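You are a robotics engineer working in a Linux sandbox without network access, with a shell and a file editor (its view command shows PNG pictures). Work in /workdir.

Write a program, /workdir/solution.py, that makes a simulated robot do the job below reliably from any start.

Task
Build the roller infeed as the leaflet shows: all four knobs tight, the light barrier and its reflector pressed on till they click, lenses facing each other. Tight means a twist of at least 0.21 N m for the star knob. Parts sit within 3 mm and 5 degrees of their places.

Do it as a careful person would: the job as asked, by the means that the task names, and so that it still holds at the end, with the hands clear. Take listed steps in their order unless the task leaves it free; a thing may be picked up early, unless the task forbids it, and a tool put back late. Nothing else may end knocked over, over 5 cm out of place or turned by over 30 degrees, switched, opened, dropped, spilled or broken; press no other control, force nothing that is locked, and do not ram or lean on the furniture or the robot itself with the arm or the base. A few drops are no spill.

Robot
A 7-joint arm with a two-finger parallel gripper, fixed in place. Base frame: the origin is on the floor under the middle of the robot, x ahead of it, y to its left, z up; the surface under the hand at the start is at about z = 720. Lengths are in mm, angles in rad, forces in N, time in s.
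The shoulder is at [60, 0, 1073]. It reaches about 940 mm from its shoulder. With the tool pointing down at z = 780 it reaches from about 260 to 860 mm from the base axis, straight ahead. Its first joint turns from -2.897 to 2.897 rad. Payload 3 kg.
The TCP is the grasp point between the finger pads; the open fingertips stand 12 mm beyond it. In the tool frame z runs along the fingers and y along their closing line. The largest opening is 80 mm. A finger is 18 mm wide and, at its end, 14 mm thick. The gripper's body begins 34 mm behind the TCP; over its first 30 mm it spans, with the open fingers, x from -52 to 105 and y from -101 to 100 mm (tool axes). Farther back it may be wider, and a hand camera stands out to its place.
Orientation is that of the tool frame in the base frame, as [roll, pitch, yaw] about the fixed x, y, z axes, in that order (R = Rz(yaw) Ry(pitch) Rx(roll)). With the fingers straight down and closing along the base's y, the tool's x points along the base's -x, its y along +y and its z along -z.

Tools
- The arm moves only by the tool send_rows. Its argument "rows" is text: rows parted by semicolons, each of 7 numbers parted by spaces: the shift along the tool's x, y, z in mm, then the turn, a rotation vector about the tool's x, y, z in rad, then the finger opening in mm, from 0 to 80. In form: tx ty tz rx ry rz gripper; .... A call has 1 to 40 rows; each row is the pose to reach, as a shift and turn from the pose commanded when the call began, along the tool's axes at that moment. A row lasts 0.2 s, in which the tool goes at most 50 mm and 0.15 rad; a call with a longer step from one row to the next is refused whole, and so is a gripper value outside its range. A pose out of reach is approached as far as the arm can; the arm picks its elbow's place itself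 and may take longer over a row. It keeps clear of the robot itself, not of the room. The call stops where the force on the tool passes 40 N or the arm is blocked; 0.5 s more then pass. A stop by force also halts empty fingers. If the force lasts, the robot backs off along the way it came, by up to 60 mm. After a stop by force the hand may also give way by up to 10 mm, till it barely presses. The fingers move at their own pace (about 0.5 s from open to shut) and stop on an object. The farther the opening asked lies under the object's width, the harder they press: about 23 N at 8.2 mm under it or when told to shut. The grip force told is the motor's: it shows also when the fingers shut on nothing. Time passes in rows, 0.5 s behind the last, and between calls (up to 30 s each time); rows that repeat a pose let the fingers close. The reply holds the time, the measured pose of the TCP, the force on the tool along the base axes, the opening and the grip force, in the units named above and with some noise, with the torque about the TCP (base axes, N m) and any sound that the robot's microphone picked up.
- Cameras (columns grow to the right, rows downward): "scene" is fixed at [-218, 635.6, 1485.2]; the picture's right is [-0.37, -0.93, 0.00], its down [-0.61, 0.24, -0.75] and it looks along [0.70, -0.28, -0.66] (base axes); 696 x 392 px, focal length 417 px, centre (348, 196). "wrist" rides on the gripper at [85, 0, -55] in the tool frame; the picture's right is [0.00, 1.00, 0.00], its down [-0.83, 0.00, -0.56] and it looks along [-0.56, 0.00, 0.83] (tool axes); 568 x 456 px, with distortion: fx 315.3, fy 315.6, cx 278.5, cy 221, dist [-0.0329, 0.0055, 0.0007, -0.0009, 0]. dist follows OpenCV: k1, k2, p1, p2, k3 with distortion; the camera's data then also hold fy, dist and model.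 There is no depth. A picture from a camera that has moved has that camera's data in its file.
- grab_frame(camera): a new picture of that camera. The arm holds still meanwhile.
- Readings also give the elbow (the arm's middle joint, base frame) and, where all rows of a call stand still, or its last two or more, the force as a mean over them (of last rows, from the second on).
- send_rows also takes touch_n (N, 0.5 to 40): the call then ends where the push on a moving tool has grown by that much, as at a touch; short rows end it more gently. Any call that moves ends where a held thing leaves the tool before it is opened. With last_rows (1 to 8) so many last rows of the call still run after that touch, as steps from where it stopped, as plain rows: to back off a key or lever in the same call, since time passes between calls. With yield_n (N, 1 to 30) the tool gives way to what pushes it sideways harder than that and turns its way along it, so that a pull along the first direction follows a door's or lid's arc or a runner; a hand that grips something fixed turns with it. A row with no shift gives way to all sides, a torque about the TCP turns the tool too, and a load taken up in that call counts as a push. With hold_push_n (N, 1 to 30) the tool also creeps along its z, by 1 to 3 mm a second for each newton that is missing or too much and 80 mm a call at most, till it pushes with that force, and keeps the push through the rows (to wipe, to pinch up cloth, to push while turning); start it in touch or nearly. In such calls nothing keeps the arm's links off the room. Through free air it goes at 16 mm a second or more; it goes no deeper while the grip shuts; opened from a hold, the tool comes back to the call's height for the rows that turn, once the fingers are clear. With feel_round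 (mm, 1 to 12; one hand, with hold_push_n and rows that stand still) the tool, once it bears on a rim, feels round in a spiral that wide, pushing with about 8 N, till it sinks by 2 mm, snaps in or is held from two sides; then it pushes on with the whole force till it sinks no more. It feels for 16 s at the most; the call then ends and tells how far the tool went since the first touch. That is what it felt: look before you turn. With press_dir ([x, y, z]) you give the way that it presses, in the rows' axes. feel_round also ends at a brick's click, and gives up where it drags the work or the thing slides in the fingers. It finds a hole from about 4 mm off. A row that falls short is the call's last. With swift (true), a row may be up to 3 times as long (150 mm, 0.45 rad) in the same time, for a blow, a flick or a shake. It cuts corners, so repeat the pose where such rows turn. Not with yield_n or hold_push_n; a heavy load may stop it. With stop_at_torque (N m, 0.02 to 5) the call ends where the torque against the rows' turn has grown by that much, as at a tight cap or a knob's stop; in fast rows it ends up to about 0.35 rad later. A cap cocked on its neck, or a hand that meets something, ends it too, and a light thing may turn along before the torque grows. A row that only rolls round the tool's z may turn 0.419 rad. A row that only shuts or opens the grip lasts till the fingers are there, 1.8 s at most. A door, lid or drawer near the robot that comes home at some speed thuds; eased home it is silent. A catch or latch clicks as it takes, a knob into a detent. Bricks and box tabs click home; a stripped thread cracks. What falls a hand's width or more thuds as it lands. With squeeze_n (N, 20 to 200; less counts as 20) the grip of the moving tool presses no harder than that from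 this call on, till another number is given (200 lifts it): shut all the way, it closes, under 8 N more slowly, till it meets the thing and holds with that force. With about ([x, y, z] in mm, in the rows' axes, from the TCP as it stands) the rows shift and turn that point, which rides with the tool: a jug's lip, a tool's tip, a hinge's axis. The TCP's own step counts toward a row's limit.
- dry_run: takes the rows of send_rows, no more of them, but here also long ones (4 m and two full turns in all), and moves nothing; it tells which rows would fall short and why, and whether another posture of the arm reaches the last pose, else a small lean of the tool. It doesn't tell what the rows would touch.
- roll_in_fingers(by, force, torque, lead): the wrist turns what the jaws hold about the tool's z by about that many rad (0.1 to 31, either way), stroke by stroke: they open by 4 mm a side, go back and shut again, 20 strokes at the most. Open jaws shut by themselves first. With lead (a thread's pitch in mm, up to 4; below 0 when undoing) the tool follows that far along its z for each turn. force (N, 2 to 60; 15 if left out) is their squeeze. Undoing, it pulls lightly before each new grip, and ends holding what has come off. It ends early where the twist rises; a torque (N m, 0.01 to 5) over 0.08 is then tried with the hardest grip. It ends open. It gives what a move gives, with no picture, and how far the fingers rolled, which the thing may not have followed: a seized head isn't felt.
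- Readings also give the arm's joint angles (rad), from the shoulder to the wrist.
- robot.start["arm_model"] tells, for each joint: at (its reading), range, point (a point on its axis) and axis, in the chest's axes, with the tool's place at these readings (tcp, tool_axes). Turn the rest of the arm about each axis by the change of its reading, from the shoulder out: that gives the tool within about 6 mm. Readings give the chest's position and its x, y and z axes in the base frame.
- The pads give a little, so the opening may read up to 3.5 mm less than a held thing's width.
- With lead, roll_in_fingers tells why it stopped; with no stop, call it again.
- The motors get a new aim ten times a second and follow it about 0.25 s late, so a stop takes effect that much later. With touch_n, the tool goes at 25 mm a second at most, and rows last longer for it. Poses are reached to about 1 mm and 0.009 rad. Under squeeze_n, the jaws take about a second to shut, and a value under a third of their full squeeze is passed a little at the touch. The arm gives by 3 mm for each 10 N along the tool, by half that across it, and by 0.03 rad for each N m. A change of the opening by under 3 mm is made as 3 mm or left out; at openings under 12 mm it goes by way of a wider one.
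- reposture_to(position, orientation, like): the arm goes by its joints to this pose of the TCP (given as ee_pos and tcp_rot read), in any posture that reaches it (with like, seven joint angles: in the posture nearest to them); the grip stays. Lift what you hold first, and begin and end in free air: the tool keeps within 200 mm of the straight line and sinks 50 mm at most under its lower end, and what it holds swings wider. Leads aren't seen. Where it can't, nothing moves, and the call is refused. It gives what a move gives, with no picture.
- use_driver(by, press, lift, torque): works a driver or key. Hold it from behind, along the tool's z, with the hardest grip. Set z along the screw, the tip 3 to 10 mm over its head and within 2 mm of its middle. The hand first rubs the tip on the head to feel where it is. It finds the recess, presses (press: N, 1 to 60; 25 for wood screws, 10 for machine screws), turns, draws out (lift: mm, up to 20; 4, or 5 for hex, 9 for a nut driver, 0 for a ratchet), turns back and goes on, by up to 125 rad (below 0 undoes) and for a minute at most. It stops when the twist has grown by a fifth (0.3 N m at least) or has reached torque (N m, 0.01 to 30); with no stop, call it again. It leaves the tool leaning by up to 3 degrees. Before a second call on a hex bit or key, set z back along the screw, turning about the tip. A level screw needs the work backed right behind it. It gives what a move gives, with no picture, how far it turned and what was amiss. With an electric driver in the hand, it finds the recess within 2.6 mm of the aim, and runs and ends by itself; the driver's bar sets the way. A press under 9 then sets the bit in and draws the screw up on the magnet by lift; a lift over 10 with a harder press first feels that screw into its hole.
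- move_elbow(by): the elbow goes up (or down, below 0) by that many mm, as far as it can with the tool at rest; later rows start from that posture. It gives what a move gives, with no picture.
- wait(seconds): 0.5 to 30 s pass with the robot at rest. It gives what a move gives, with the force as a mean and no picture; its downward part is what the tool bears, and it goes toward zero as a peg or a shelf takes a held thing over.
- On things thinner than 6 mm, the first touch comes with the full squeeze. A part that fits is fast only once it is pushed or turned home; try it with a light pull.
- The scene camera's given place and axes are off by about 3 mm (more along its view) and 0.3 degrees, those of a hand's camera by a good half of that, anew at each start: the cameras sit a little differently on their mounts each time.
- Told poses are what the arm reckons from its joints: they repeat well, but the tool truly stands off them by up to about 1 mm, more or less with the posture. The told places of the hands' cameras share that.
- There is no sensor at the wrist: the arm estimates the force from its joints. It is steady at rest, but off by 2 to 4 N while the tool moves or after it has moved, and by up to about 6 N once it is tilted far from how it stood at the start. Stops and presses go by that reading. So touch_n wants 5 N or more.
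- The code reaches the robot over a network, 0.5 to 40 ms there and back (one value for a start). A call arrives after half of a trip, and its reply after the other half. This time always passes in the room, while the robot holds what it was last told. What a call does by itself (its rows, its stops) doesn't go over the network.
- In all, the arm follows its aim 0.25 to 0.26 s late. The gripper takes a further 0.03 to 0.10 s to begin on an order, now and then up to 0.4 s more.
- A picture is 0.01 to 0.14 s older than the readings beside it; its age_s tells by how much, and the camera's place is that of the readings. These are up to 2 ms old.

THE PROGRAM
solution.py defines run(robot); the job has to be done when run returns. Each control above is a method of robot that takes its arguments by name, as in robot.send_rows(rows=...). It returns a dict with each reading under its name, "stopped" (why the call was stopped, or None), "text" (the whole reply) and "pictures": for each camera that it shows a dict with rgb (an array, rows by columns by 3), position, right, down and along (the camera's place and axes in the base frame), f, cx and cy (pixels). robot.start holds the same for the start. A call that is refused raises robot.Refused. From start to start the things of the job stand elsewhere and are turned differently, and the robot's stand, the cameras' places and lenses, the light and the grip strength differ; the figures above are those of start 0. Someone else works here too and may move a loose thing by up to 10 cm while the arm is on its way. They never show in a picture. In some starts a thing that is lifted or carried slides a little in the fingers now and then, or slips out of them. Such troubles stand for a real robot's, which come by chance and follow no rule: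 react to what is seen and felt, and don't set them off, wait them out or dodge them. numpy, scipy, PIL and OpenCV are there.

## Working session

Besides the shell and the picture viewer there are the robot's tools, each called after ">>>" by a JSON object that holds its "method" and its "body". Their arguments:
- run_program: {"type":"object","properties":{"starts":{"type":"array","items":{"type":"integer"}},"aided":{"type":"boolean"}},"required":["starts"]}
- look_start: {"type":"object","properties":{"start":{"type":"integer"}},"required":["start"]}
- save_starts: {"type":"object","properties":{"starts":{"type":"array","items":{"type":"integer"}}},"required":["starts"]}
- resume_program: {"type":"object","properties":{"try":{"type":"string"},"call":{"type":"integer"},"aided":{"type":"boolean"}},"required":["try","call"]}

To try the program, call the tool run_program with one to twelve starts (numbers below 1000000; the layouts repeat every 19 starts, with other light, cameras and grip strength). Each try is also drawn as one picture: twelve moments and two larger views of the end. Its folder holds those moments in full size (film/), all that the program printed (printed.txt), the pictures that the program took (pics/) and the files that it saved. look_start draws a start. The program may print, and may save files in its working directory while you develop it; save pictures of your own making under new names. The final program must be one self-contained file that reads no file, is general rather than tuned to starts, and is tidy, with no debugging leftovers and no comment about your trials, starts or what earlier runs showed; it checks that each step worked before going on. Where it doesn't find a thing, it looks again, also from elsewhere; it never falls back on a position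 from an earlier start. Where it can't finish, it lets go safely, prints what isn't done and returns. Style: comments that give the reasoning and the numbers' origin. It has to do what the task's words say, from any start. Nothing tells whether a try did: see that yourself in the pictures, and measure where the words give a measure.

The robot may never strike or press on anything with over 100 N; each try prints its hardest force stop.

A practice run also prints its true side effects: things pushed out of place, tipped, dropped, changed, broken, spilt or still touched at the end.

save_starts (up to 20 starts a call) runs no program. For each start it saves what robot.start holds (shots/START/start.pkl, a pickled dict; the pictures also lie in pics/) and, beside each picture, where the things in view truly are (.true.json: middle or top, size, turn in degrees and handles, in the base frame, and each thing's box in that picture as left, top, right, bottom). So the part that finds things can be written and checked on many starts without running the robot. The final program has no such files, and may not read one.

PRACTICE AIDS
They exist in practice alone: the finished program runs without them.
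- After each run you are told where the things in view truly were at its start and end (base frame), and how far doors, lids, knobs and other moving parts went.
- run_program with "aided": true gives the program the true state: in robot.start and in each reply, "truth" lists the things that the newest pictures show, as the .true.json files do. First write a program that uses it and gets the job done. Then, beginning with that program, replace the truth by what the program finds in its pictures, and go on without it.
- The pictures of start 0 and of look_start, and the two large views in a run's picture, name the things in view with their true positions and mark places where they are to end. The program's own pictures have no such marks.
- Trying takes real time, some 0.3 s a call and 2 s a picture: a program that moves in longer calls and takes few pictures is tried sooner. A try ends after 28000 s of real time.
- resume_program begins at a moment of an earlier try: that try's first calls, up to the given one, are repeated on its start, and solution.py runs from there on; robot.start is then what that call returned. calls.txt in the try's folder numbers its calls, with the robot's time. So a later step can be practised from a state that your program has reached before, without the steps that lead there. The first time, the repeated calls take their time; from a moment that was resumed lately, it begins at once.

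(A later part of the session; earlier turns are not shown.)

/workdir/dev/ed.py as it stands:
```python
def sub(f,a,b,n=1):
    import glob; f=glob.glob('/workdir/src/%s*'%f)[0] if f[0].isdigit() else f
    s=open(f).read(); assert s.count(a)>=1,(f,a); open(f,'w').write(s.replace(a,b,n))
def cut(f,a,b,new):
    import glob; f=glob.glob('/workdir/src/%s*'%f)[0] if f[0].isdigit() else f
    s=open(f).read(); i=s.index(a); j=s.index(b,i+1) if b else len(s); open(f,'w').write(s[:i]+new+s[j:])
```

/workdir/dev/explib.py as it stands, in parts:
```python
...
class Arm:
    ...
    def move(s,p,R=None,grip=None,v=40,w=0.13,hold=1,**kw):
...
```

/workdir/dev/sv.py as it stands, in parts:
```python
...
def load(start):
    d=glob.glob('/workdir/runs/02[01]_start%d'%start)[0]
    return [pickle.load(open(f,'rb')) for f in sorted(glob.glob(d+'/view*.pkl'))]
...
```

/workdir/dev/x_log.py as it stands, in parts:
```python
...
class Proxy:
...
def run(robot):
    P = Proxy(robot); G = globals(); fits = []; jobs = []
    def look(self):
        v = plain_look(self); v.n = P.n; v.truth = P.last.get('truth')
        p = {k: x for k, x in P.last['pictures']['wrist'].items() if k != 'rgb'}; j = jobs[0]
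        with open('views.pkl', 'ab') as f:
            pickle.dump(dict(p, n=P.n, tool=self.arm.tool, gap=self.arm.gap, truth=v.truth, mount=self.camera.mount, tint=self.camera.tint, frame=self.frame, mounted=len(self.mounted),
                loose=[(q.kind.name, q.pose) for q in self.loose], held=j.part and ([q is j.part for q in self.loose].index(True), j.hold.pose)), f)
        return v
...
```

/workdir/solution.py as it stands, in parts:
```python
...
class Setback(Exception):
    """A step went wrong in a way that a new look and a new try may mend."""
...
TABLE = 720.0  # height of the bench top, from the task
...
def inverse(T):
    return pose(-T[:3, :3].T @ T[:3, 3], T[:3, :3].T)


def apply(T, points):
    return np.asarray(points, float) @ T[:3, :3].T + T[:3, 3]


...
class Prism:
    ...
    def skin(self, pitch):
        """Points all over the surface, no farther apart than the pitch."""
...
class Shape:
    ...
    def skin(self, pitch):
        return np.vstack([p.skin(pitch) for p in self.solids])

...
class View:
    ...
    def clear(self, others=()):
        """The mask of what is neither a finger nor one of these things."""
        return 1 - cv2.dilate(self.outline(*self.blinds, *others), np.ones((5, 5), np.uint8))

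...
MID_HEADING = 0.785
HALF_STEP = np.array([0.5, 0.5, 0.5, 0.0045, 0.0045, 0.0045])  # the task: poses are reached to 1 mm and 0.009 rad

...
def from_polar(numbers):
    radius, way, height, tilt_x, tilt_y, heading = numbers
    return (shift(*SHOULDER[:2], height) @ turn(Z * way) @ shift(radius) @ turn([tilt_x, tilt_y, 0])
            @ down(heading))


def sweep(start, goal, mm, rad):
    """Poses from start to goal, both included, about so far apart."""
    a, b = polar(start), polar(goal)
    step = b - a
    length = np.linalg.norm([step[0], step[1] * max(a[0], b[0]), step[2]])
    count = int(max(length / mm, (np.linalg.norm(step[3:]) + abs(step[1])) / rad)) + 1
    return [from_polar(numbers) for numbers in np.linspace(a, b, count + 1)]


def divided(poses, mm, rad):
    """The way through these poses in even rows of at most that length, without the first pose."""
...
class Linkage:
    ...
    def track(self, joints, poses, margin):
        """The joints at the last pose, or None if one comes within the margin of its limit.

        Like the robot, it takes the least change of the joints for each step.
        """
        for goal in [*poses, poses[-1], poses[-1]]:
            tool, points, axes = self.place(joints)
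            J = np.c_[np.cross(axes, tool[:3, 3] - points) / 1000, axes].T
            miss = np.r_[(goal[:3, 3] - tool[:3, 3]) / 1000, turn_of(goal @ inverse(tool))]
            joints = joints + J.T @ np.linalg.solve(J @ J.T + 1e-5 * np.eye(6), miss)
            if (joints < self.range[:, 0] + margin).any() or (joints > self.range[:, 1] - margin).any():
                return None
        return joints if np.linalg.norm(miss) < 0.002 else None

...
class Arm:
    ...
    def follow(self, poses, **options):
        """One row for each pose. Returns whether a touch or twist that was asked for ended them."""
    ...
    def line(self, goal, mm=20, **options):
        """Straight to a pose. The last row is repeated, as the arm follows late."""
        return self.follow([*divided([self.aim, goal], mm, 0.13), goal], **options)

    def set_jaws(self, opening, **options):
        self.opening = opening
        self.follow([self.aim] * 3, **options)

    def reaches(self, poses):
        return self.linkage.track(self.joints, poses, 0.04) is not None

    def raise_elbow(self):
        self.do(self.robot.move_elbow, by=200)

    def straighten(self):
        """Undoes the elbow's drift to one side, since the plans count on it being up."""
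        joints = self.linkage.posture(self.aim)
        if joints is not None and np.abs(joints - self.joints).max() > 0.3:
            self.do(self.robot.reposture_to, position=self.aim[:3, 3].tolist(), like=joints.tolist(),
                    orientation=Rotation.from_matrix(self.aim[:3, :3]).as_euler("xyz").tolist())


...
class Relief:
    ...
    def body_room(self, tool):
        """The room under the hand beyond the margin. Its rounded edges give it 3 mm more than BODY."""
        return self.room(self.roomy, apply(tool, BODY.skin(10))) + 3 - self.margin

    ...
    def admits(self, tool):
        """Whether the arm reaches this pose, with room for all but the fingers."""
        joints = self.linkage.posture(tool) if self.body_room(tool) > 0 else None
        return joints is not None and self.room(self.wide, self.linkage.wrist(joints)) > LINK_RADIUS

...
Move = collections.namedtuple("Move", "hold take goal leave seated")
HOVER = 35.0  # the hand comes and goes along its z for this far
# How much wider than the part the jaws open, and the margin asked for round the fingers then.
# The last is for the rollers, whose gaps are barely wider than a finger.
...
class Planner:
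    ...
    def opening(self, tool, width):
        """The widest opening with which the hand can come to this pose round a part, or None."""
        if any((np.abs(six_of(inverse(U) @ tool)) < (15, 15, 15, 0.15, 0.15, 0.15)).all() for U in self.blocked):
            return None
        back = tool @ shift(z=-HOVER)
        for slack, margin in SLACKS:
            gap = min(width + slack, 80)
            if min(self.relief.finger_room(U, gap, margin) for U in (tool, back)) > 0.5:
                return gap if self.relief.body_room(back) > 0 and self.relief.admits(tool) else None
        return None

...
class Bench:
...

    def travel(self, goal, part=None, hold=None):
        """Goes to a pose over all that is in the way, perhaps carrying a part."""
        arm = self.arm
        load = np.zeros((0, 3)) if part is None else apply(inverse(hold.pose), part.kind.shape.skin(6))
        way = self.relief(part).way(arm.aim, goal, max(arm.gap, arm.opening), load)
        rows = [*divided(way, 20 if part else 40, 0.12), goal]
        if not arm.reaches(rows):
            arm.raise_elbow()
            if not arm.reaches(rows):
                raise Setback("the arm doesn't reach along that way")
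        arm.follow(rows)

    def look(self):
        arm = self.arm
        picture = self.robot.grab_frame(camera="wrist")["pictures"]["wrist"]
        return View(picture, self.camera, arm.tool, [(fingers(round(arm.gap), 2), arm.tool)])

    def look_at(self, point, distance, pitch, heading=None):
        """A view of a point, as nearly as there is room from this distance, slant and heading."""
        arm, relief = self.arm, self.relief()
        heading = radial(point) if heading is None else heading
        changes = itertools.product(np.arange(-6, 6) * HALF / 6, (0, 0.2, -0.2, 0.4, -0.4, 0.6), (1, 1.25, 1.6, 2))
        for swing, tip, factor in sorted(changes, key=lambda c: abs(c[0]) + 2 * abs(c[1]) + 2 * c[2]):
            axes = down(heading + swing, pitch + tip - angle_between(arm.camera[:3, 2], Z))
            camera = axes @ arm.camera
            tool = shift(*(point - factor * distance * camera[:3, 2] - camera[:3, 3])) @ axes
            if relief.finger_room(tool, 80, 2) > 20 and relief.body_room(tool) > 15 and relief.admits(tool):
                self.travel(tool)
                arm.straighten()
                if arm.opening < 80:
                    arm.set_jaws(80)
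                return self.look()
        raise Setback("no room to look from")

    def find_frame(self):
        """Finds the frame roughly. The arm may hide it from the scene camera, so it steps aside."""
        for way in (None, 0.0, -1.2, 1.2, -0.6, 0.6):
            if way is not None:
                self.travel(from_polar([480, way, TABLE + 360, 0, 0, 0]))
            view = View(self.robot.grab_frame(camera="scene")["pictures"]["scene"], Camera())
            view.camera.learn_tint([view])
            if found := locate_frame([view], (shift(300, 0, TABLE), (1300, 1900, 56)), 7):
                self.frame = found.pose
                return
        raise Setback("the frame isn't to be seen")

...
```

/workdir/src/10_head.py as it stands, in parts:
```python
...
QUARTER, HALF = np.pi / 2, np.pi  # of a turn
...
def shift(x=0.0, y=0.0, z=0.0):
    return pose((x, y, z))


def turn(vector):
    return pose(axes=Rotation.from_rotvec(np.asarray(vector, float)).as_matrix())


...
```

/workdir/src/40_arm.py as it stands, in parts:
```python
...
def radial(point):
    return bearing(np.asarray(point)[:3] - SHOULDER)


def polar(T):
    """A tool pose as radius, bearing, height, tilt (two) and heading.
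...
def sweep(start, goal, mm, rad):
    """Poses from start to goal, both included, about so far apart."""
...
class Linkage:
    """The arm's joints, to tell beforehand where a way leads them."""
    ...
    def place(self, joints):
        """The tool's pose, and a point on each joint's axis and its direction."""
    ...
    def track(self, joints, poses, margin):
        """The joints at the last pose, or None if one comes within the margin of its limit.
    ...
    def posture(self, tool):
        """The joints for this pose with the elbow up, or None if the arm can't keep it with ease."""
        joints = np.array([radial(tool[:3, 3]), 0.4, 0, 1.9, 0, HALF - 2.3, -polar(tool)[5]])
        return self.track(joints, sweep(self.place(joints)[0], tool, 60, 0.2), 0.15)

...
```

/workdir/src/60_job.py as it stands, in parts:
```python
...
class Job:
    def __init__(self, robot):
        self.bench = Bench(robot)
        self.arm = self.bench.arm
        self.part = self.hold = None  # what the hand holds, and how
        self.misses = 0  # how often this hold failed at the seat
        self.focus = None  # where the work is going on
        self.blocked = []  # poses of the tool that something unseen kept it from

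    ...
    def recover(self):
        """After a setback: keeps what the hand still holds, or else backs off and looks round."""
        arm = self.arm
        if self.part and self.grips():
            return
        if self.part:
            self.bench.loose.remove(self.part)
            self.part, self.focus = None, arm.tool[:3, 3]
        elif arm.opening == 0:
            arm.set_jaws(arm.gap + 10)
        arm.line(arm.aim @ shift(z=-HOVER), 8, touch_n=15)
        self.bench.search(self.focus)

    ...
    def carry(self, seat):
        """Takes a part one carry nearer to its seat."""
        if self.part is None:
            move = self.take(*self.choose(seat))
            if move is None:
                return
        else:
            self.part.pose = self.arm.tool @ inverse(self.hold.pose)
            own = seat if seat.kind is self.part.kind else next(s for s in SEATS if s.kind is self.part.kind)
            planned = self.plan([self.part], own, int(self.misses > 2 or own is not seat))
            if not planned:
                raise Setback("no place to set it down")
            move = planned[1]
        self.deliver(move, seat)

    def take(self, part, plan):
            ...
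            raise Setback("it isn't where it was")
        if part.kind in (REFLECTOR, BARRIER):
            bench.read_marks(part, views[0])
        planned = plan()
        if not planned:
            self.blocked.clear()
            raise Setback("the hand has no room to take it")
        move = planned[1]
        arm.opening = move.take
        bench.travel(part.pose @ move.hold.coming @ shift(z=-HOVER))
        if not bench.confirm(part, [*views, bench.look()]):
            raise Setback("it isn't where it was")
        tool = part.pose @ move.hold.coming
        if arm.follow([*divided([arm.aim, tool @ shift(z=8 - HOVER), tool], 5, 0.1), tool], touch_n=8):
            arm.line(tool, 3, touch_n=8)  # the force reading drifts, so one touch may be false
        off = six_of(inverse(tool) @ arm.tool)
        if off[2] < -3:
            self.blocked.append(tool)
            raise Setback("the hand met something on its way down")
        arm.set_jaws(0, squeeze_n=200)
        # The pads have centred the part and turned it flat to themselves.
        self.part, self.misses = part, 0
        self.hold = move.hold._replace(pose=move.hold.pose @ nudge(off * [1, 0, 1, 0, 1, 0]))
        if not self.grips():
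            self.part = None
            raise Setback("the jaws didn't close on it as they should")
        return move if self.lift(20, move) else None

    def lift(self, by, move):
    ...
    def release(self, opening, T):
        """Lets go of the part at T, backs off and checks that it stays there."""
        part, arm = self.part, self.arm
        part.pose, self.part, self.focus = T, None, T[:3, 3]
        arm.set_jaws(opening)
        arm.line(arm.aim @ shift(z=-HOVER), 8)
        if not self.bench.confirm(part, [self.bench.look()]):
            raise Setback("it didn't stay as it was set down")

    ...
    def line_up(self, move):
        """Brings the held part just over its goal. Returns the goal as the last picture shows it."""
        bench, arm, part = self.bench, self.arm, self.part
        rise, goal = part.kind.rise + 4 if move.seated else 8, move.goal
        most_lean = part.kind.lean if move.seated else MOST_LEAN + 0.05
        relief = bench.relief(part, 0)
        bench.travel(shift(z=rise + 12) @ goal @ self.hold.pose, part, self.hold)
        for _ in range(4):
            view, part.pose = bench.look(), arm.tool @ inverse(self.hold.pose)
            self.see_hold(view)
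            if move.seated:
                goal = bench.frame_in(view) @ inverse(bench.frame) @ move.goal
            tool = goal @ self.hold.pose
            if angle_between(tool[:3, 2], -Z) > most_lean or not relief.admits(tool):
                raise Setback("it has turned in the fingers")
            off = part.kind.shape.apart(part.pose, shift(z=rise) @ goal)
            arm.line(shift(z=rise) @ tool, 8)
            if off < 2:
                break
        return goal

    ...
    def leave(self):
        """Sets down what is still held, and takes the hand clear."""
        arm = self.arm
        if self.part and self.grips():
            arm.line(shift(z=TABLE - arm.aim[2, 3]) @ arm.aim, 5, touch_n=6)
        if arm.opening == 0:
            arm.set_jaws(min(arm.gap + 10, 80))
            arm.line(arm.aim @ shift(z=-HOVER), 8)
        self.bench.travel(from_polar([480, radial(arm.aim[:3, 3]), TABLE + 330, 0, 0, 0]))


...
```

```bash
cd /workdir && sed -n 476,520p runs/028_start3/log.txt | cut -c1-260; sed -n 696,740p runs/028_start3/log.txt | cut -c1-220
```

```text
 323  438  602 see_star [star knob@[466.9 482.9 791. ] seat9] -> 0.68 [Fit(0.82/157) Fit(0.29/151)]x6 yaw 44 truth off [ 0.9 -0.1 -0. ] yaw -154.0 tilt 0
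 324  439  604   . send 6  [468.6, 483.0, 846.4] F [-2.2, -2.2, -0.5] Tz 0.04 gap 45.9 q3 0.17 
 324  439  604 === FILL seat10 star knob
 324  439  604 plan [[] seat10] -> None  
 324  439  604 plan [[star knob@[652.8  90.6 734.1] star knob@[665.3  15.8 734.1] star knob@[635.  -93.5 734.1]] seat10] -> [star knob@[652.8  90.6 734.1] Move(hold [ 0.    4.24 39.24  1.76  1.76 -0.73] w31 take 47 leave 47 goal [640.   100.   720.    -0.    -
 324  439  604 plan [[star knob@[652.8  90.6 734.1]] seat10] -> [star knob@[652.8  90.6 734.1] Move(hold [ 0.    4.24 39.24  1.76  1.76 -0.73] w31 take 47 leave 47 goal [640.   100.   720.    -0.    -0.    -2.13] lean 45 stop)]  
 325  441  610   . send 23  [633.4, 90.3, 837.8] F [-1.9, 0.2, 0.6] Tz -0.11 gap 45.9 q3 -0.41 
 325  441  610 travel [[635.76  91.83 837.5   -0.06  -3.1   -0.  ]] -> None  err [ 0.5  -0.5  -0.2  -2.09 -0.64  4.5 ]
 326  441  611   . repo 1  [634.5, 90.5, 837.8] F [-3.3, -1.3, -1.3] Tz -0.03 gap 45.9 q3 0.01 
 327  442  612   . send 3  [634.5, 90.5, 837.6] F [-4.0, -1.3, -1.0] Tz -0.02 gap 80.1 q3 0.00 
 328  442  612 confirm [star knob@[653.   90.8 734.1] [v328]] -> True [Fit(0.87/98) Fit(0.87/99)]x6 moved [ 0.21 -0.    0.11 -0.    0.    0.  ] truth off [-0.  -0.2 -0.9] yaw 178.0 tilt 90
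 328  442  612 plan [[star knob@[653.   90.8 734.1]] seat10] -> [star knob@[653.   90.8 734.1] Move(hold [ 0.    4.24 39.24  1.76  1.76 -0.73] w31 take 47 leave 47 goal [640.   100.   720.    -0.    -0.    -2.13] lean 45 stop)]  
 329  443  614   . move 1 {'by': 200} [634.5, 90.5, 837.6] F [-4.2, -1.4, -1.1] Tz -0.03 gap 80.1 q3 0.00 
 329  443  614 travel [[696.22  89.19 763.09  -0.04  -2.36  -0.02]] RAISED Setback("the arm doesn't reach along that way") []
 330  443  616   . send 6 {'touch_n': 15} [635.5, 90.9, 872.4] F [-0.8, -0.6, -0.5] Tz -0.08 gap 46.8 q3 0.00 
 331  444  618   . send 10  [625.2, 138.8, 932.9] F [-1.8, -2.5, -0.7] Tz -0.12 gap 46.8 q3 -0.09 
 331  444  618 travel [[625.95 138.62 933.11  -1.53  -2.65  -0.07]] -> None  err [ 0.5  -0.5   0.26 -0.14 -3.63 -2.81]
 332  444  620   . send 3  [625.2, 138.8, 933.0] F [-1.9, -2.6, -0.8] Tz -0.13 gap 79.8 q3 -0.09 
 334  446  623   . send 15  [605.4, 63.0, 932.8] F [-1.3, -3.2, -1.8] Tz 0.05 gap 79.8 q3 0.02 
 334  446  623 travel [[605.57  62.29 933.11   0.83  -2.93   0.04]] -> None  err [-0.25  0.5   0.29 -4.5   0.37 -0.01]
 336  447  627   . send 15  [682.7, 44.2, 932.7] F [-1.8, 0.0, -0.3] Tz 0.07 gap 79.8 q3 0.18 
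 336  447  627 travel [[682.47  44.15 933.11   2.72  -1.47   0.13]] -> None  err [ 0.04 -0.22  0.41  1.69  2.37 -1.01]
 337  448  627 confirm [star knob@[634.8 -93.5 734.1] [v333 v335]] -> True [Fit(0.91/111) Fit(0.97/62)]x6 moved [-0.17  0.   -0.09 -0.    0.    0.  ] truth off [-0.2 -0.5 -0.9] yaw 149.0 tilt 90
 337  449  627 confirm [star knob@[652.8  90.6 734.1] [v333 v335 v337]] -> True [Fit(0.85/191) Fit(0.75/63)]x6 moved [-0.06  0.   -0.15 -0.   -0.   -0.  ] truth off [-0.2 -0.4 -0.9] yaw 178.0 tilt 90
 337  449  627 confirm [star knob@[665.1  16.  734.1] [v333 v335 v337]] -> True [Fit(0.87/186) Fit(0.90/63)]x6 moved [ 0.34  0.   -0.01  0.   -0.   -0.  ] truth off [ 0.1 -1.  -0.9] yaw -125.0 tilt 90
 337  450  627 confirm [reflector@[797.2 221.1 727.8] [v333 v335 v337]] -> True [Fit(0.94/130) Fit(0.93/44)]x6 moved [-0.11  0.   -0.37  0.   -0.    0.  ] truth off [ 1.2 -0.9 -0.2] yaw 135.0 tilt 90
 337  450  627 confirm [light barrier@[795.1 135.4 729.8] [v333 v335 v337]] -> True [Fit(0.95/149) Fit(0.95/55)]x6 moved [-0.1   0.    0.16 -0.    0.02 -0.  ] truth off [ 1.1 -0.6 -0.2] yaw -126.0 tilt 90
 337  450  627 review [[v333 v335 v337]] -> None  5
 337  450  627 find_missing [[v333 v335 v337] [[652.83  90.56 720.     0.     0.     0.  ] [480 480 72]]] -> True  missing []; last [('light barrier@[795.1 135.4 729.8]', array([-0.,  1., -0.]), 'truth off [ 1.1 -0.6 -0.2] yaw -126.0 tilt 90')]
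 337  450  627 search [[652.83  90.56 734.1 ]] -> None  
 337  450  627 plan [[] seat10] -> None  
 337  450  627 plan [[star knob@[652.8  90.6 734.1] star knob@[665.1  16.  734.1] star knob@[634.8 -93.5 734.1]] seat10] -> [star knob@[652.8  90.6 734.1] Move(hold [ 0.    4.24 39.24  1.76  1.76 -0.73] w31 take 47 leave 47 goal [640.   100.   720.    -0.    -
 337  450  627 plan [[star knob@[652.8  90.6 734.1]] seat10] -> [star knob@[652.8  90.6 734.1] Move(hold [ 0.    4.24 39.24  1.76  1.76 -0.73] w31 take 47 leave 47 goal [640.   100.   720.    -0.    -0.    -2.14] lean 45 stop)]  
 338  452  634   . send 20  [635.7, 92.2, 837.2] F [-1.7, -1.3, 0.6] Tz 0.08 gap 79.8 q3 -0.10 
 338  452  634 travel [[635.73  91.97 837.5   -0.06  -3.1   -0.  ]] -> None  err [ 0.03  0.23  0.3   1.48 -0.63  2.54]
 339  453  634 confirm [star knob@[653.   90.8 734.1] [v339]] -> True [Fit(0.87/99) Fit(0.86/98)]x6 moved [ 0.12 -0.    0.2  -0.    0.    0.  ] truth off [ 0.  -0.2 -0.9] yaw 178.0 tilt 90
 339  453  634 plan [[star knob@[653.   90.8 734.1]] seat10] -> [star knob@[653.   90.8 734.1] Move(hold [ 0.    4.24 39.24  1.76  1.76 -0.73] w31 take 47 leave 47 goal [640.   100.   720.    -0.    -0.    -2.13] lean 45 stop)]  
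 340  453  636   . move 1 {'by': 200} [635.7, 92.1, 837.3] F [-1.8, -1.2, 0.6] Tz 0.08 gap 79.8 q3 -0.10 
 340  453  636 travel [[696.26  89.16 763.09  -0.04  -2.36  -0.02]] RAISED Setback("the arm doesn't reach along that way") []
 341  454  638   . send 6 {'touch_n': 15} [637.1, 92.3, 872.3] F [-3.2, -2.5, -0.1] Tz -0.17 gap 46.5 q3 -0.10 
 342  454  640   . send 10  [625.3, 138.4, 933.7] F [-3.0, -3.1, 1.5] Tz -0.09 gap 46.5 q3 -0.20 
 342  454  640 travel [[625.91 138.68 933.11  -1.53  -2.65  -0.07]] -> None  err [ 0.12 -0.5  -0.5   0.85 -4.5  -2.7 ]
 343  455  642   . send 3  [625.2, 138.4, 933.7] F [-3.3, -2.9, 1.6] Tz -0.1 gap 79.5 q3 -0.20 
 345  456  645   . send 15  [605.4, 62.6, 932.8] F [-0.5, -1.8, 0.4] Tz 0.18 gap 79.5 q3 -0.09 
 345  456  645 travel [[605.55  62.34 933.11   0.83  -2.93   0.04]] -> None  err [-0.04  0.29  0.31  1.87  0.37 -2.88]
 425  530  798 plan [[star knob@[652.9  90.7 734.1]] seat10] -> [star knob@[652.9  90.7 734.1] Move(hold [ 0.    4.24 39.24  1.76  1.76 -0.73] w31 take 47 leave 47 goal [640.   100.   720.    -0.    -0.    -2.13] lean 45
 426  530  799   . move 1 {'by': 200} [635.7, 92.1, 837.5] F [-1.6, -2.5, 0.5] Tz 0.02 gap 80.1 q3 -0.25 
 426  530  799 travel [[696.13  89.07 763.09  -0.04  -2.36  -0.02]] RAISED Setback("the arm doesn't reach along that way") []
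 427  531  801   . send 6 {'touch_n': 15} [637.2, 92.3, 872.4] F [-2.1, 0.7, -1.1] Tz -0.01 gap 47.9 q3 -0.26 
 428  532  804   . send 10  [626.6, 138.3, 932.4] F [-0.2, -2.2, -2.3] Tz 0.11 gap 47.9 q3 -0.37 
 428  532  804 travel [[626.07 138.64 933.11  -1.53  -2.65  -0.07]] -> None  err [-0.5   0.29  0.5   1.19  4.38  4.14]
 429  532  805   . repo 1  [626.1, 138.3, 932.8] F [-2.7, -2.9, -0.3] Tz -0.15 gap 47.9 q3 0.03 
 430  532  806   . send 3  [626.1, 138.4, 932.7] F [-2.7, -2.9, -0.6] Tz -0.15 gap 80.1 q3 0.02 
 432  534  810   . send 15  [605.3, 62.5, 932.9] F [-1.2, -1.2, 2.2] Tz 0.03 gap 80.1 q3 0.13 
 432  534  810 travel [[605.7   62.3  933.11   0.83  -2.93   0.04]] -> None  err [ 0.21  0.38  0.23 -0.22 -4.5  -2.01]
 434  535  814   . send 15  [682.6, 45.1, 933.5] F [-0.9, -0.9, -0.6] Tz 0.03 gap 80.1 q3 0.29 
 434  535  814 travel [[682.6   44.16 933.11   2.72  -1.47   0.13]] -> None  err [-0.5  -0.5  -0.47  1.88  0.37 -3.01]
 435  536  815   . repo 1  [682.5, 44.6, 933.3] F [-2.1, 0.6, -0.5] Tz 0.0 gap 80.1 q3 -0.01 
 436  537  815 confirm [star knob@[634.7 -92.9 734.1] [v431 v433]] -> True [Fit(0.91/112) Fit(0.95/62)]x6 moved [ 0.51  0.   -0.56 -0.   -0.   -0.  ] truth off [-0.3  0.1 -0.9] yaw 149.0 tilt 90
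 436  537  815 confirm [star knob@[652.7  90.7 734.1] [v431 v433 v436]] -> True [Fit(0.80/191) Fit(0.73/63)]x6 moved [ 0.12 -0.   -0.12 -0.   -0.   -0.  ] truth off [-0.3 -0.3 -0.9] yaw 178.0 tilt 90
 436  538  815 confirm [star knob@[665.1  16.1 734.1] [v431 v433 v436]] -> True [Fit(0.82/186) Fit(0.84/62)]x6 moved [ 0.15  0.    0.05  0.    0.   -0.  ] truth off [ 0.1 -0.9 -0.9] yaw -125.0 tilt 90
 436  538  815 confirm [reflector@[797.1 221.1 727.8] [v431 v433 v436]] -> True [Fit(0.95/130) Fit(0.93/43)]x6 moved [-0.18 -0.    0.12  0.   -0.    0.  ] truth off [ 1.1 -0.9 -0.2] yaw 135.0 tilt 90
 436  539  815 confirm [light barrier@[795.  135.4 729.8] [v431 v433 v436]] -> True [Fit(0.93/150) Fit(1.00/55)]x6 moved [ 0.12  0.    0.2  -0.   -0.   -0.  ] truth off [ 1.  -0.6 -0.2] yaw -126.0 tilt 90
 436  539  815 review [[v431 v433 v436]] -> None  5
 436  539  815 find_missing [[v431 v433 v436] [[652.96  90.57 720.     0.     0.     0.  ] [480 480 72]]] -> True  missing []; last [('light barrier@[795.  135.4 729.8]', array([-0.,  1.,  0.]), 'truth off [ 1.  -0.6 -0.
 436  539  815 search [[652.96  90.57 734.1 ]] -> None  
 436  539  815 plan [[] seat10] -> None  
 436  539  815 plan [[star knob@[652.7  90.7 734.1] star knob@[665.1  16.1 734.1] star knob@[634.7 -92.9 734.1]] seat10] -> [star knob@[652.7  90.7 734.1] Move(hold [ 0.    4.24 39.24  1.76  1.76 -0.73] w31 take 47 leave
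 436  539  815 plan [[star knob@[652.7  90.7 734.1]] seat10] -> [star knob@[652.7  90.7 734.1] Move(hold [ 0.    4.24 39.24  1.76  1.76 -0.73] w31 take 47 leave 47 goal [640.   100.   720.    -0.    -0.    -2.14] lean 45
 437  540  822   . send 20  [635.1, 92.0, 837.8] F [-3.6, -2.4, -1.7] Tz 0.07 gap 80.1 q3 -0.29 
 437  540  822 travel [[635.68  92.1  837.49  -0.06  -3.1   -0.  ]] -> None  err [ 0.5  -0.12 -0.28 -3.9  -1.64  4.5 ]
 438  541  822 confirm [star knob@[653.7  90.8 732.4] [v438]] -> True [Fit(0.90/98) Fit(0.90/98)]x6 moved [ 0.01 -2.17  0.98 -0.02  0.01 -0.  ] truth off [ 0.7 -0.2 -2.6] yaw 178.0 tilt 90
 438  541  822 plan [[star knob@[653.7  90.8 732.4]] seat10] -> [star knob@[653.7  90.8 732.4] Move(hold [ 0.    5.2  38.    1.58 -1.58  0.91] w31 take 47 leave 47 goal [640.    70.   720.     0.     0.    -0.56] lean 60
 439  543  828   . send 28  [687.4, 89.4, 767.7] F [-2.2, -1.5, -1.1] Tz -0.2 gap 47.9 q3 0.31 
 439  543  828 travel [[687.69  89.63 768.68  -3.03   0.05   0.78]] -> None  err [ 0.23  0.24  0.5   0.54 -3.15 -0.66]
 440  544  828 confirm [star knob@[652.6  90.7 734.1] [v438 v440]] -> True [Fit(0.86/188) Fit(0.98/88)]x6 moved [ 0.15  2.2  -1.08  0.02 -0.01  0.  ] truth off [-0.4 -0.3 -0.9] yaw 178.0 tilt 90
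 441  545  831   . send 8 {'touch_n': 8} [669.8, 89.8, 739.8] F [-2.0, -3.3, 1.3] Tz -0.08 gap 47.9 q3 0.31 
 442  546  832   . send 3 {'squeeze_n': 200} [669.9, 89.8, 739.9] F [-2.2, -3.2, 1.3] Tz -0.07 gap 31.1 q3 0.31 
 443  546  834   . send 5 {'touch_n': 12} [670.1, 90.0, 759.6] F [-2.9, -2.6, -1.1] Tz -0.15 gap 31.1 q3 0.32 
 443  546  834 lift [20 Move(hold [ 0.    5.2  38.    1.58 -1.58  0.91] w31 take 47 leave 47 goal [640.    70.   720.     0.     0.    -0.56] lean 60 stop)] -> True  
 444  549  839   . send 22  [643.2, 75.2, 778.1] F [0.3, -2.3, -0.3] Tz 0.18 gap 31.1 q3 -0.32 
 444  549  839 travel [[643.03  74.83 777.93   1.05  -1.89   0.6 ] star knob@[652.6  90.7 734.1] [[ 0.    5.2  38.    1.58 -1.58  0.91] [ 0.    5.7  37.93  1.59 -1.59  0.91] 31 0.75]] -> None  err [-0.06  0.05 -0.43 -0.0
 445  550  839 see_hold [v445] -> None [Fit(0.99/88) Fit(0.99/85)]x2 slid [-0.27  0.19 -0.3  -0.    0.    0.  ] truth off [-0.9 -0.1 -0.2] yaw 58.0 tilt 0
 446  550  840   . send 3  [642.6, 74.7, 766.4] F [0.8, -1.2, 0.2] Tz 0.26 gap 31.1 q3 -0.32 
 447  551  840 see_hold [v447] -> None [Fit(0.98/88) Fit(1.00/73)]x2 slid [ 0.01 -0.44  0.05 -0.    0.    0.  ] truth off [-0.1 -0.9  0.1] yaw 57.0 tilt 0
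 448  551  841   . send 2  [642.6, 74.7, 766.5] F [0.7, -1.0, 0.1] Tz 0.27 gap 31.1 q3 -0.32 
 449  553  843   . send 8 {'touch_n': 6} [642.6, 74.7, 758.4] F [0.4, -0.1, 1.4] Tz 0.21 gap 31.1 q3 -0.32  stopped in row 7: the force on the tool changed by as much as was asked; the commanded pose now lies on the row'
 449  553  843 lower [[640.    70.   720.     0.     0.    -0.56] 1.50] -> None  off [-0.15  0.01  0.37 -0.    0.   -0.  ]
 450  553  844   . send 3  [642.6, 74.7, 758.3] F [0.7, -0.3, 0.6] Tz 0.2 gap 47.0 q3 -0.32 
 451  554  846   . send 6  [658.6, 100.9, 775.7] F [0.3, -2.8, -0.3] Tz -0.05 gap 47.0 q3 -0.31 
```

```bash
cd /workdir/dev && cat st.py; cat > t40.py <<'EOF'
from st import *
import pickle
S=pickle.load(open('/workdir/runs/028_start0/state14.pkl','rb'))
L=Linkage.__new__(Linkage); L.__dict__.update(S['linkage'])
print(L.range)
def P(v): return shift(*v[:3])@turn(v[3:])
for v in ([647.4,187,759.8,-0.47,-2.05,-0.27],[696.22,89.19,763.09,-0.04,-2.36,-0.02],[687.69,89.63,768.68,-3.03,0.05,0.78],[643.03,74.83,777.93,1.05,-1.89,0.6]):
    T=P(np.array(v))
    print('polar',polar(T))
    for back in (0,-35,35):
        U=T@shift(z=-back)
        j=np.array([radial(U[:3, 3]), 0.4, 0, 1.9, 0, HALF - 2.3, -polar(U)[5]])
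        print(back,L.track(j, sweep(L.place(j)[0], U, 60, 0.2), -1), L.posture(U) is not None)
EOF
python t40.py
```

```text
from rv import *
START=pickle.load(open('/workdir/shots/0/start.pkl','rb'))
class Fake: start=START
def job_of(run,k):
    S=pickle.load(open(glob.glob('/workdir/runs/%s*/state%02d.pkl'%(run,k))[0],'rb')); j=Job(Fake()); b=j.bench
    b.frame,b.camera.mount,b.camera.tint,b.fixed,b.spots=S['frame'],S['mount'],S['tint'],S['fixed'].astype(np.float32),S['spots']
    b.mounted=SEATS[:S['mounted']]; b.loose=[Part(NAMES[n],T) for n,T in S['loose']]; b.arm.linkage.__dict__.update(S['linkage']); return j
def show(b,H=None,top=150):
    B=b.facing(); j,i=np.meshgrid(np.arange(650),np.arange(400)); c=cells(apply(B,np.dstack([j*2-650,420-i*2,0*i])))
    H=(Relief(b.fixed,b.things(),None,8).tight if H is None else H)[c]; im=cv2.applyColorMap((H.clip(0,top)*255/top).astype(np.uint8),cv2.COLORMAP_TURBO); im[H<1]=0
    return im
[[-2.86  2.86]
 [-1.73  1.73]
 [-2.86  2.86]
 [ 0.47  3.04]
 [-2.86  2.86]
 [-0.58  3.12]
 [-3.65  2.08]]
polar [616.45   0.31 759.8    0.72   0.76  -0.76]
0 [0.05 1.4  0.18 0.7  0.37 1.94 0.59] True
-35 [0.05 1.27 0.17 1.   0.39 1.78 0.53] True
35 None False
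polar [642.44   0.14 763.09   0.14   0.77  -0.17]
0 None False
-35 [0.09 1.32 0.03 0.79 0.08 1.81 0.14] True
35 None False
polar [634.06   0.14 768.68   0.09   0.5    2.97]
0 [ 0.1   0.99  0.02  1.29  0.06  1.36 -3.02] True
-35 [ 0.1   0.99  0.03  1.37  0.06  1.28 -3.02] True
35 [ 0.1   1.    0.02  1.19  0.06  1.46 -3.01] True
polar [587.81   0.13 777.93  -0.8    0.66   0.89]
0 [ 0.46  1.09 -0.18  1.24 -0.45  1.68 -0.56] True
-35 [ 0.44  1.05 -0.19  1.37 -0.46  1.58 -0.53] True
35 [ 0.47  1.15 -0.18  1.07 -0.43  1.78 -0.59] True
```

View /workdir/runs/028_start0/film.png

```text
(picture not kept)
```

```bash
cd /workdir/dev && nproc; grep -h -A1 "\. move" ../runs/02[5-8]*/log.txt | grep -v "^--" | cut -c1-150 | grep -v "\. move" | grep -vc RAISED; cat ed.py; cat mk.sh
cat > e1.py <<'EOF'
from ed import *
sub('45','''                return gap if self.relief.body_room(back) > 0 and self.relief.admits(tool) else None''','''                return gap if self.relief.admits(tool) and self.relief.admits(back) else None''')
sub('45','''HOVER = 35.0  # the hand comes and goes along its z for this far
''','')
sub('40','''HALF_STEP = np''','''HOVER = 35.0  # the hand comes and goes along its z for this far
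HALF_STEP = np''')
sub('40','''        for goal in [*poses, poses[-1], poses[-1]]:
            tool, points''','''        low = np.minimum(self.range[:, 0] + margin, joints - 0.02)  # a joint that is past it may come back
        high = np.maximum(self.range[:, 1] - margin, joints + 0.02)
        for goal in [*poses, poses[-1], poses[-1]]:
            tool, points''')
sub('40','''            if (joints < self.range[:, 0] + margin).any() or (joints > self.range[:, 1] - margin).any():''','''            if (joints < low).any() or (joints > high).any():''')
cut('40','    def raise_elbow','    def straighten','''    def back_off(self, **options):
        """Draws the open hand back along its z, or straight up where the arm is too short for that."""
        back = self.aim @ shift(z=-HOVER)
        self.line(back if self.reaches(divided([self.aim, back], 8, 1)) else shift(z=HOVER) @ self.aim, 8, **options)

''')
sub('40','''    def straighten(self):
        """Undoes the elbow's drift to one side, since the plans count on it being up."""
        joints = self.linkage.posture(self.aim)
        if joints is not None and np.abs(joints - self.joints).max() > 0.3:''','''    def straighten(self, drift):
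        """Undoes a drift of the elbow to one side of more than so many rad; the plans count on it being up."""
        joints = self.linkage.posture(self.aim)
        if joints is not None and np.abs(joints - self.joints).max() > drift:''')
sub('50','arm.straighten()','arm.straighten(0.3)')
cut('50','    def travel','    def look(','''    def travel(self, goal, part=None, hold=None):
        """Goes to a pose over all that is in the way, perhaps carrying a part."""
        arm, relief = self.arm, self.relief(part)
        load = np.zeros((0, 3)) if part is None else apply(inverse(hold.pose), part.kind.shape.skin(6))

        def rows_to(end):
            way = relief.way(arm.aim, end, max(arm.gap, arm.opening), load)
            return [*divided(way, 20 if part else 40, 0.12), end]

        if not arm.reaches(rows := rows_to(goal)):
            arm.follow(rows_to(aloft(radial(goal[:3, 3]))))
            arm.straighten(0.1)
            if not arm.reaches(rows := rows_to(goal)):
                raise Setback("the arm doesn't reach along that way")
        arm.follow(rows)

''')
sub('50','self.travel(from_polar([480, way, TABLE + 360, 0, 0, 0]))','self.travel(aloft(way))')
sub('40','''def sweep(''','''def aloft(way):
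    """An easy pose at that bearing, higher than anything on the bench."""
    return from_polar([480, way, TABLE + 360, 0, 0, 0])


def sweep(''')
sub('60','''        self.bench.travel(from_polar([480, radial(arm.aim[:3, 3]), TABLE + 330, 0, 0, 0]))''','''        self.bench.travel(aloft(radial(arm.aim[:3, 3])))''')
sub('60','arm.line(arm.aim @ shift(z=-HOVER), 8, touch_n=15)','arm.back_off(touch_n=15)')
s=open('/workdir/src/60_job.py').read().replace('arm.line(arm.aim @ shift(z=-HOVER), 8)','arm.back_off()'); open('/workdir/src/60_job.py','w').write(s)
sub('60','''        arm.opening = move.take
        bench.travel(part.pose''','''        arm.opening = move.take
        self.blocked.append(part.pose @ move.hold.coming)  # till the hand has got there
        bench.travel(part.pose''')
sub('60','''            self.blocked.append(tool)
            raise Setback("the hand met something on its way down")
        arm.set_jaws(0, squeeze_n=200)''','''            raise Setback("the hand met something on its way down")
        arm.set_jaws(0, squeeze_n=200)''')
sub('60','''            raise Setback("the jaws didn't close on it as they should")
''','''            raise Setback("the jaws didn't close on it as they should")
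        self.blocked.pop()
''')
sub('60','''        bench.travel(shift(z=rise + 12) @ goal @ self.hold.pose, part, self.hold)
''','''        self.blocked.append(goal @ self.hold.pose)  # till the hand has got there
        bench.travel(shift(z=rise + 12) @ goal @ self.hold.pose, part, self.hold)
        self.blocked.pop()
''')
sub('60','''            if not planned:
                raise Setback("no place to set it down")''','''            if not planned:
                self.blocked.clear()
                raise Setback("no place to set it down")''')
sub('60','# poses of the tool that something unseen kept it from','# poses that the tool failed to get to')
EOF
python e1.py && ./mk.sh x_log.py 2>&1 | tail -3; grep -n "raise_elbow" ../solution.py
```

```text
2
0
def sub(f,a,b,n=1):
    import glob; f=glob.glob('/workdir/src/%s*'%f)[0] if f[0].isdigit() else f
    s=open(f).read(); assert s.count(a)>=1,(f,a); open(f,'w').write(s.replace(a,b,n))
def cut(f,a,b,new):
    import glob; f=glob.glob('/workdir/src/%s*'%f)[0] if f[0].isdigit() else f
    s=open(f).read(); i=s.index(a); j=s.index(b,i+1) if b else len(s); open(f,'w').write(s[:i]+new+s[j:])
#!/bin/bash
cd /workdir; cat src/*.py "$@" > solution.py; python -m py_compile solution.py && wc -l solution.py
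cat: x_log.py: No such file or directory
1912 solution.py
```

```bash
cd /workdir && dev/mk.sh dev/x_log.py
```

```text
2009 solution.py
```

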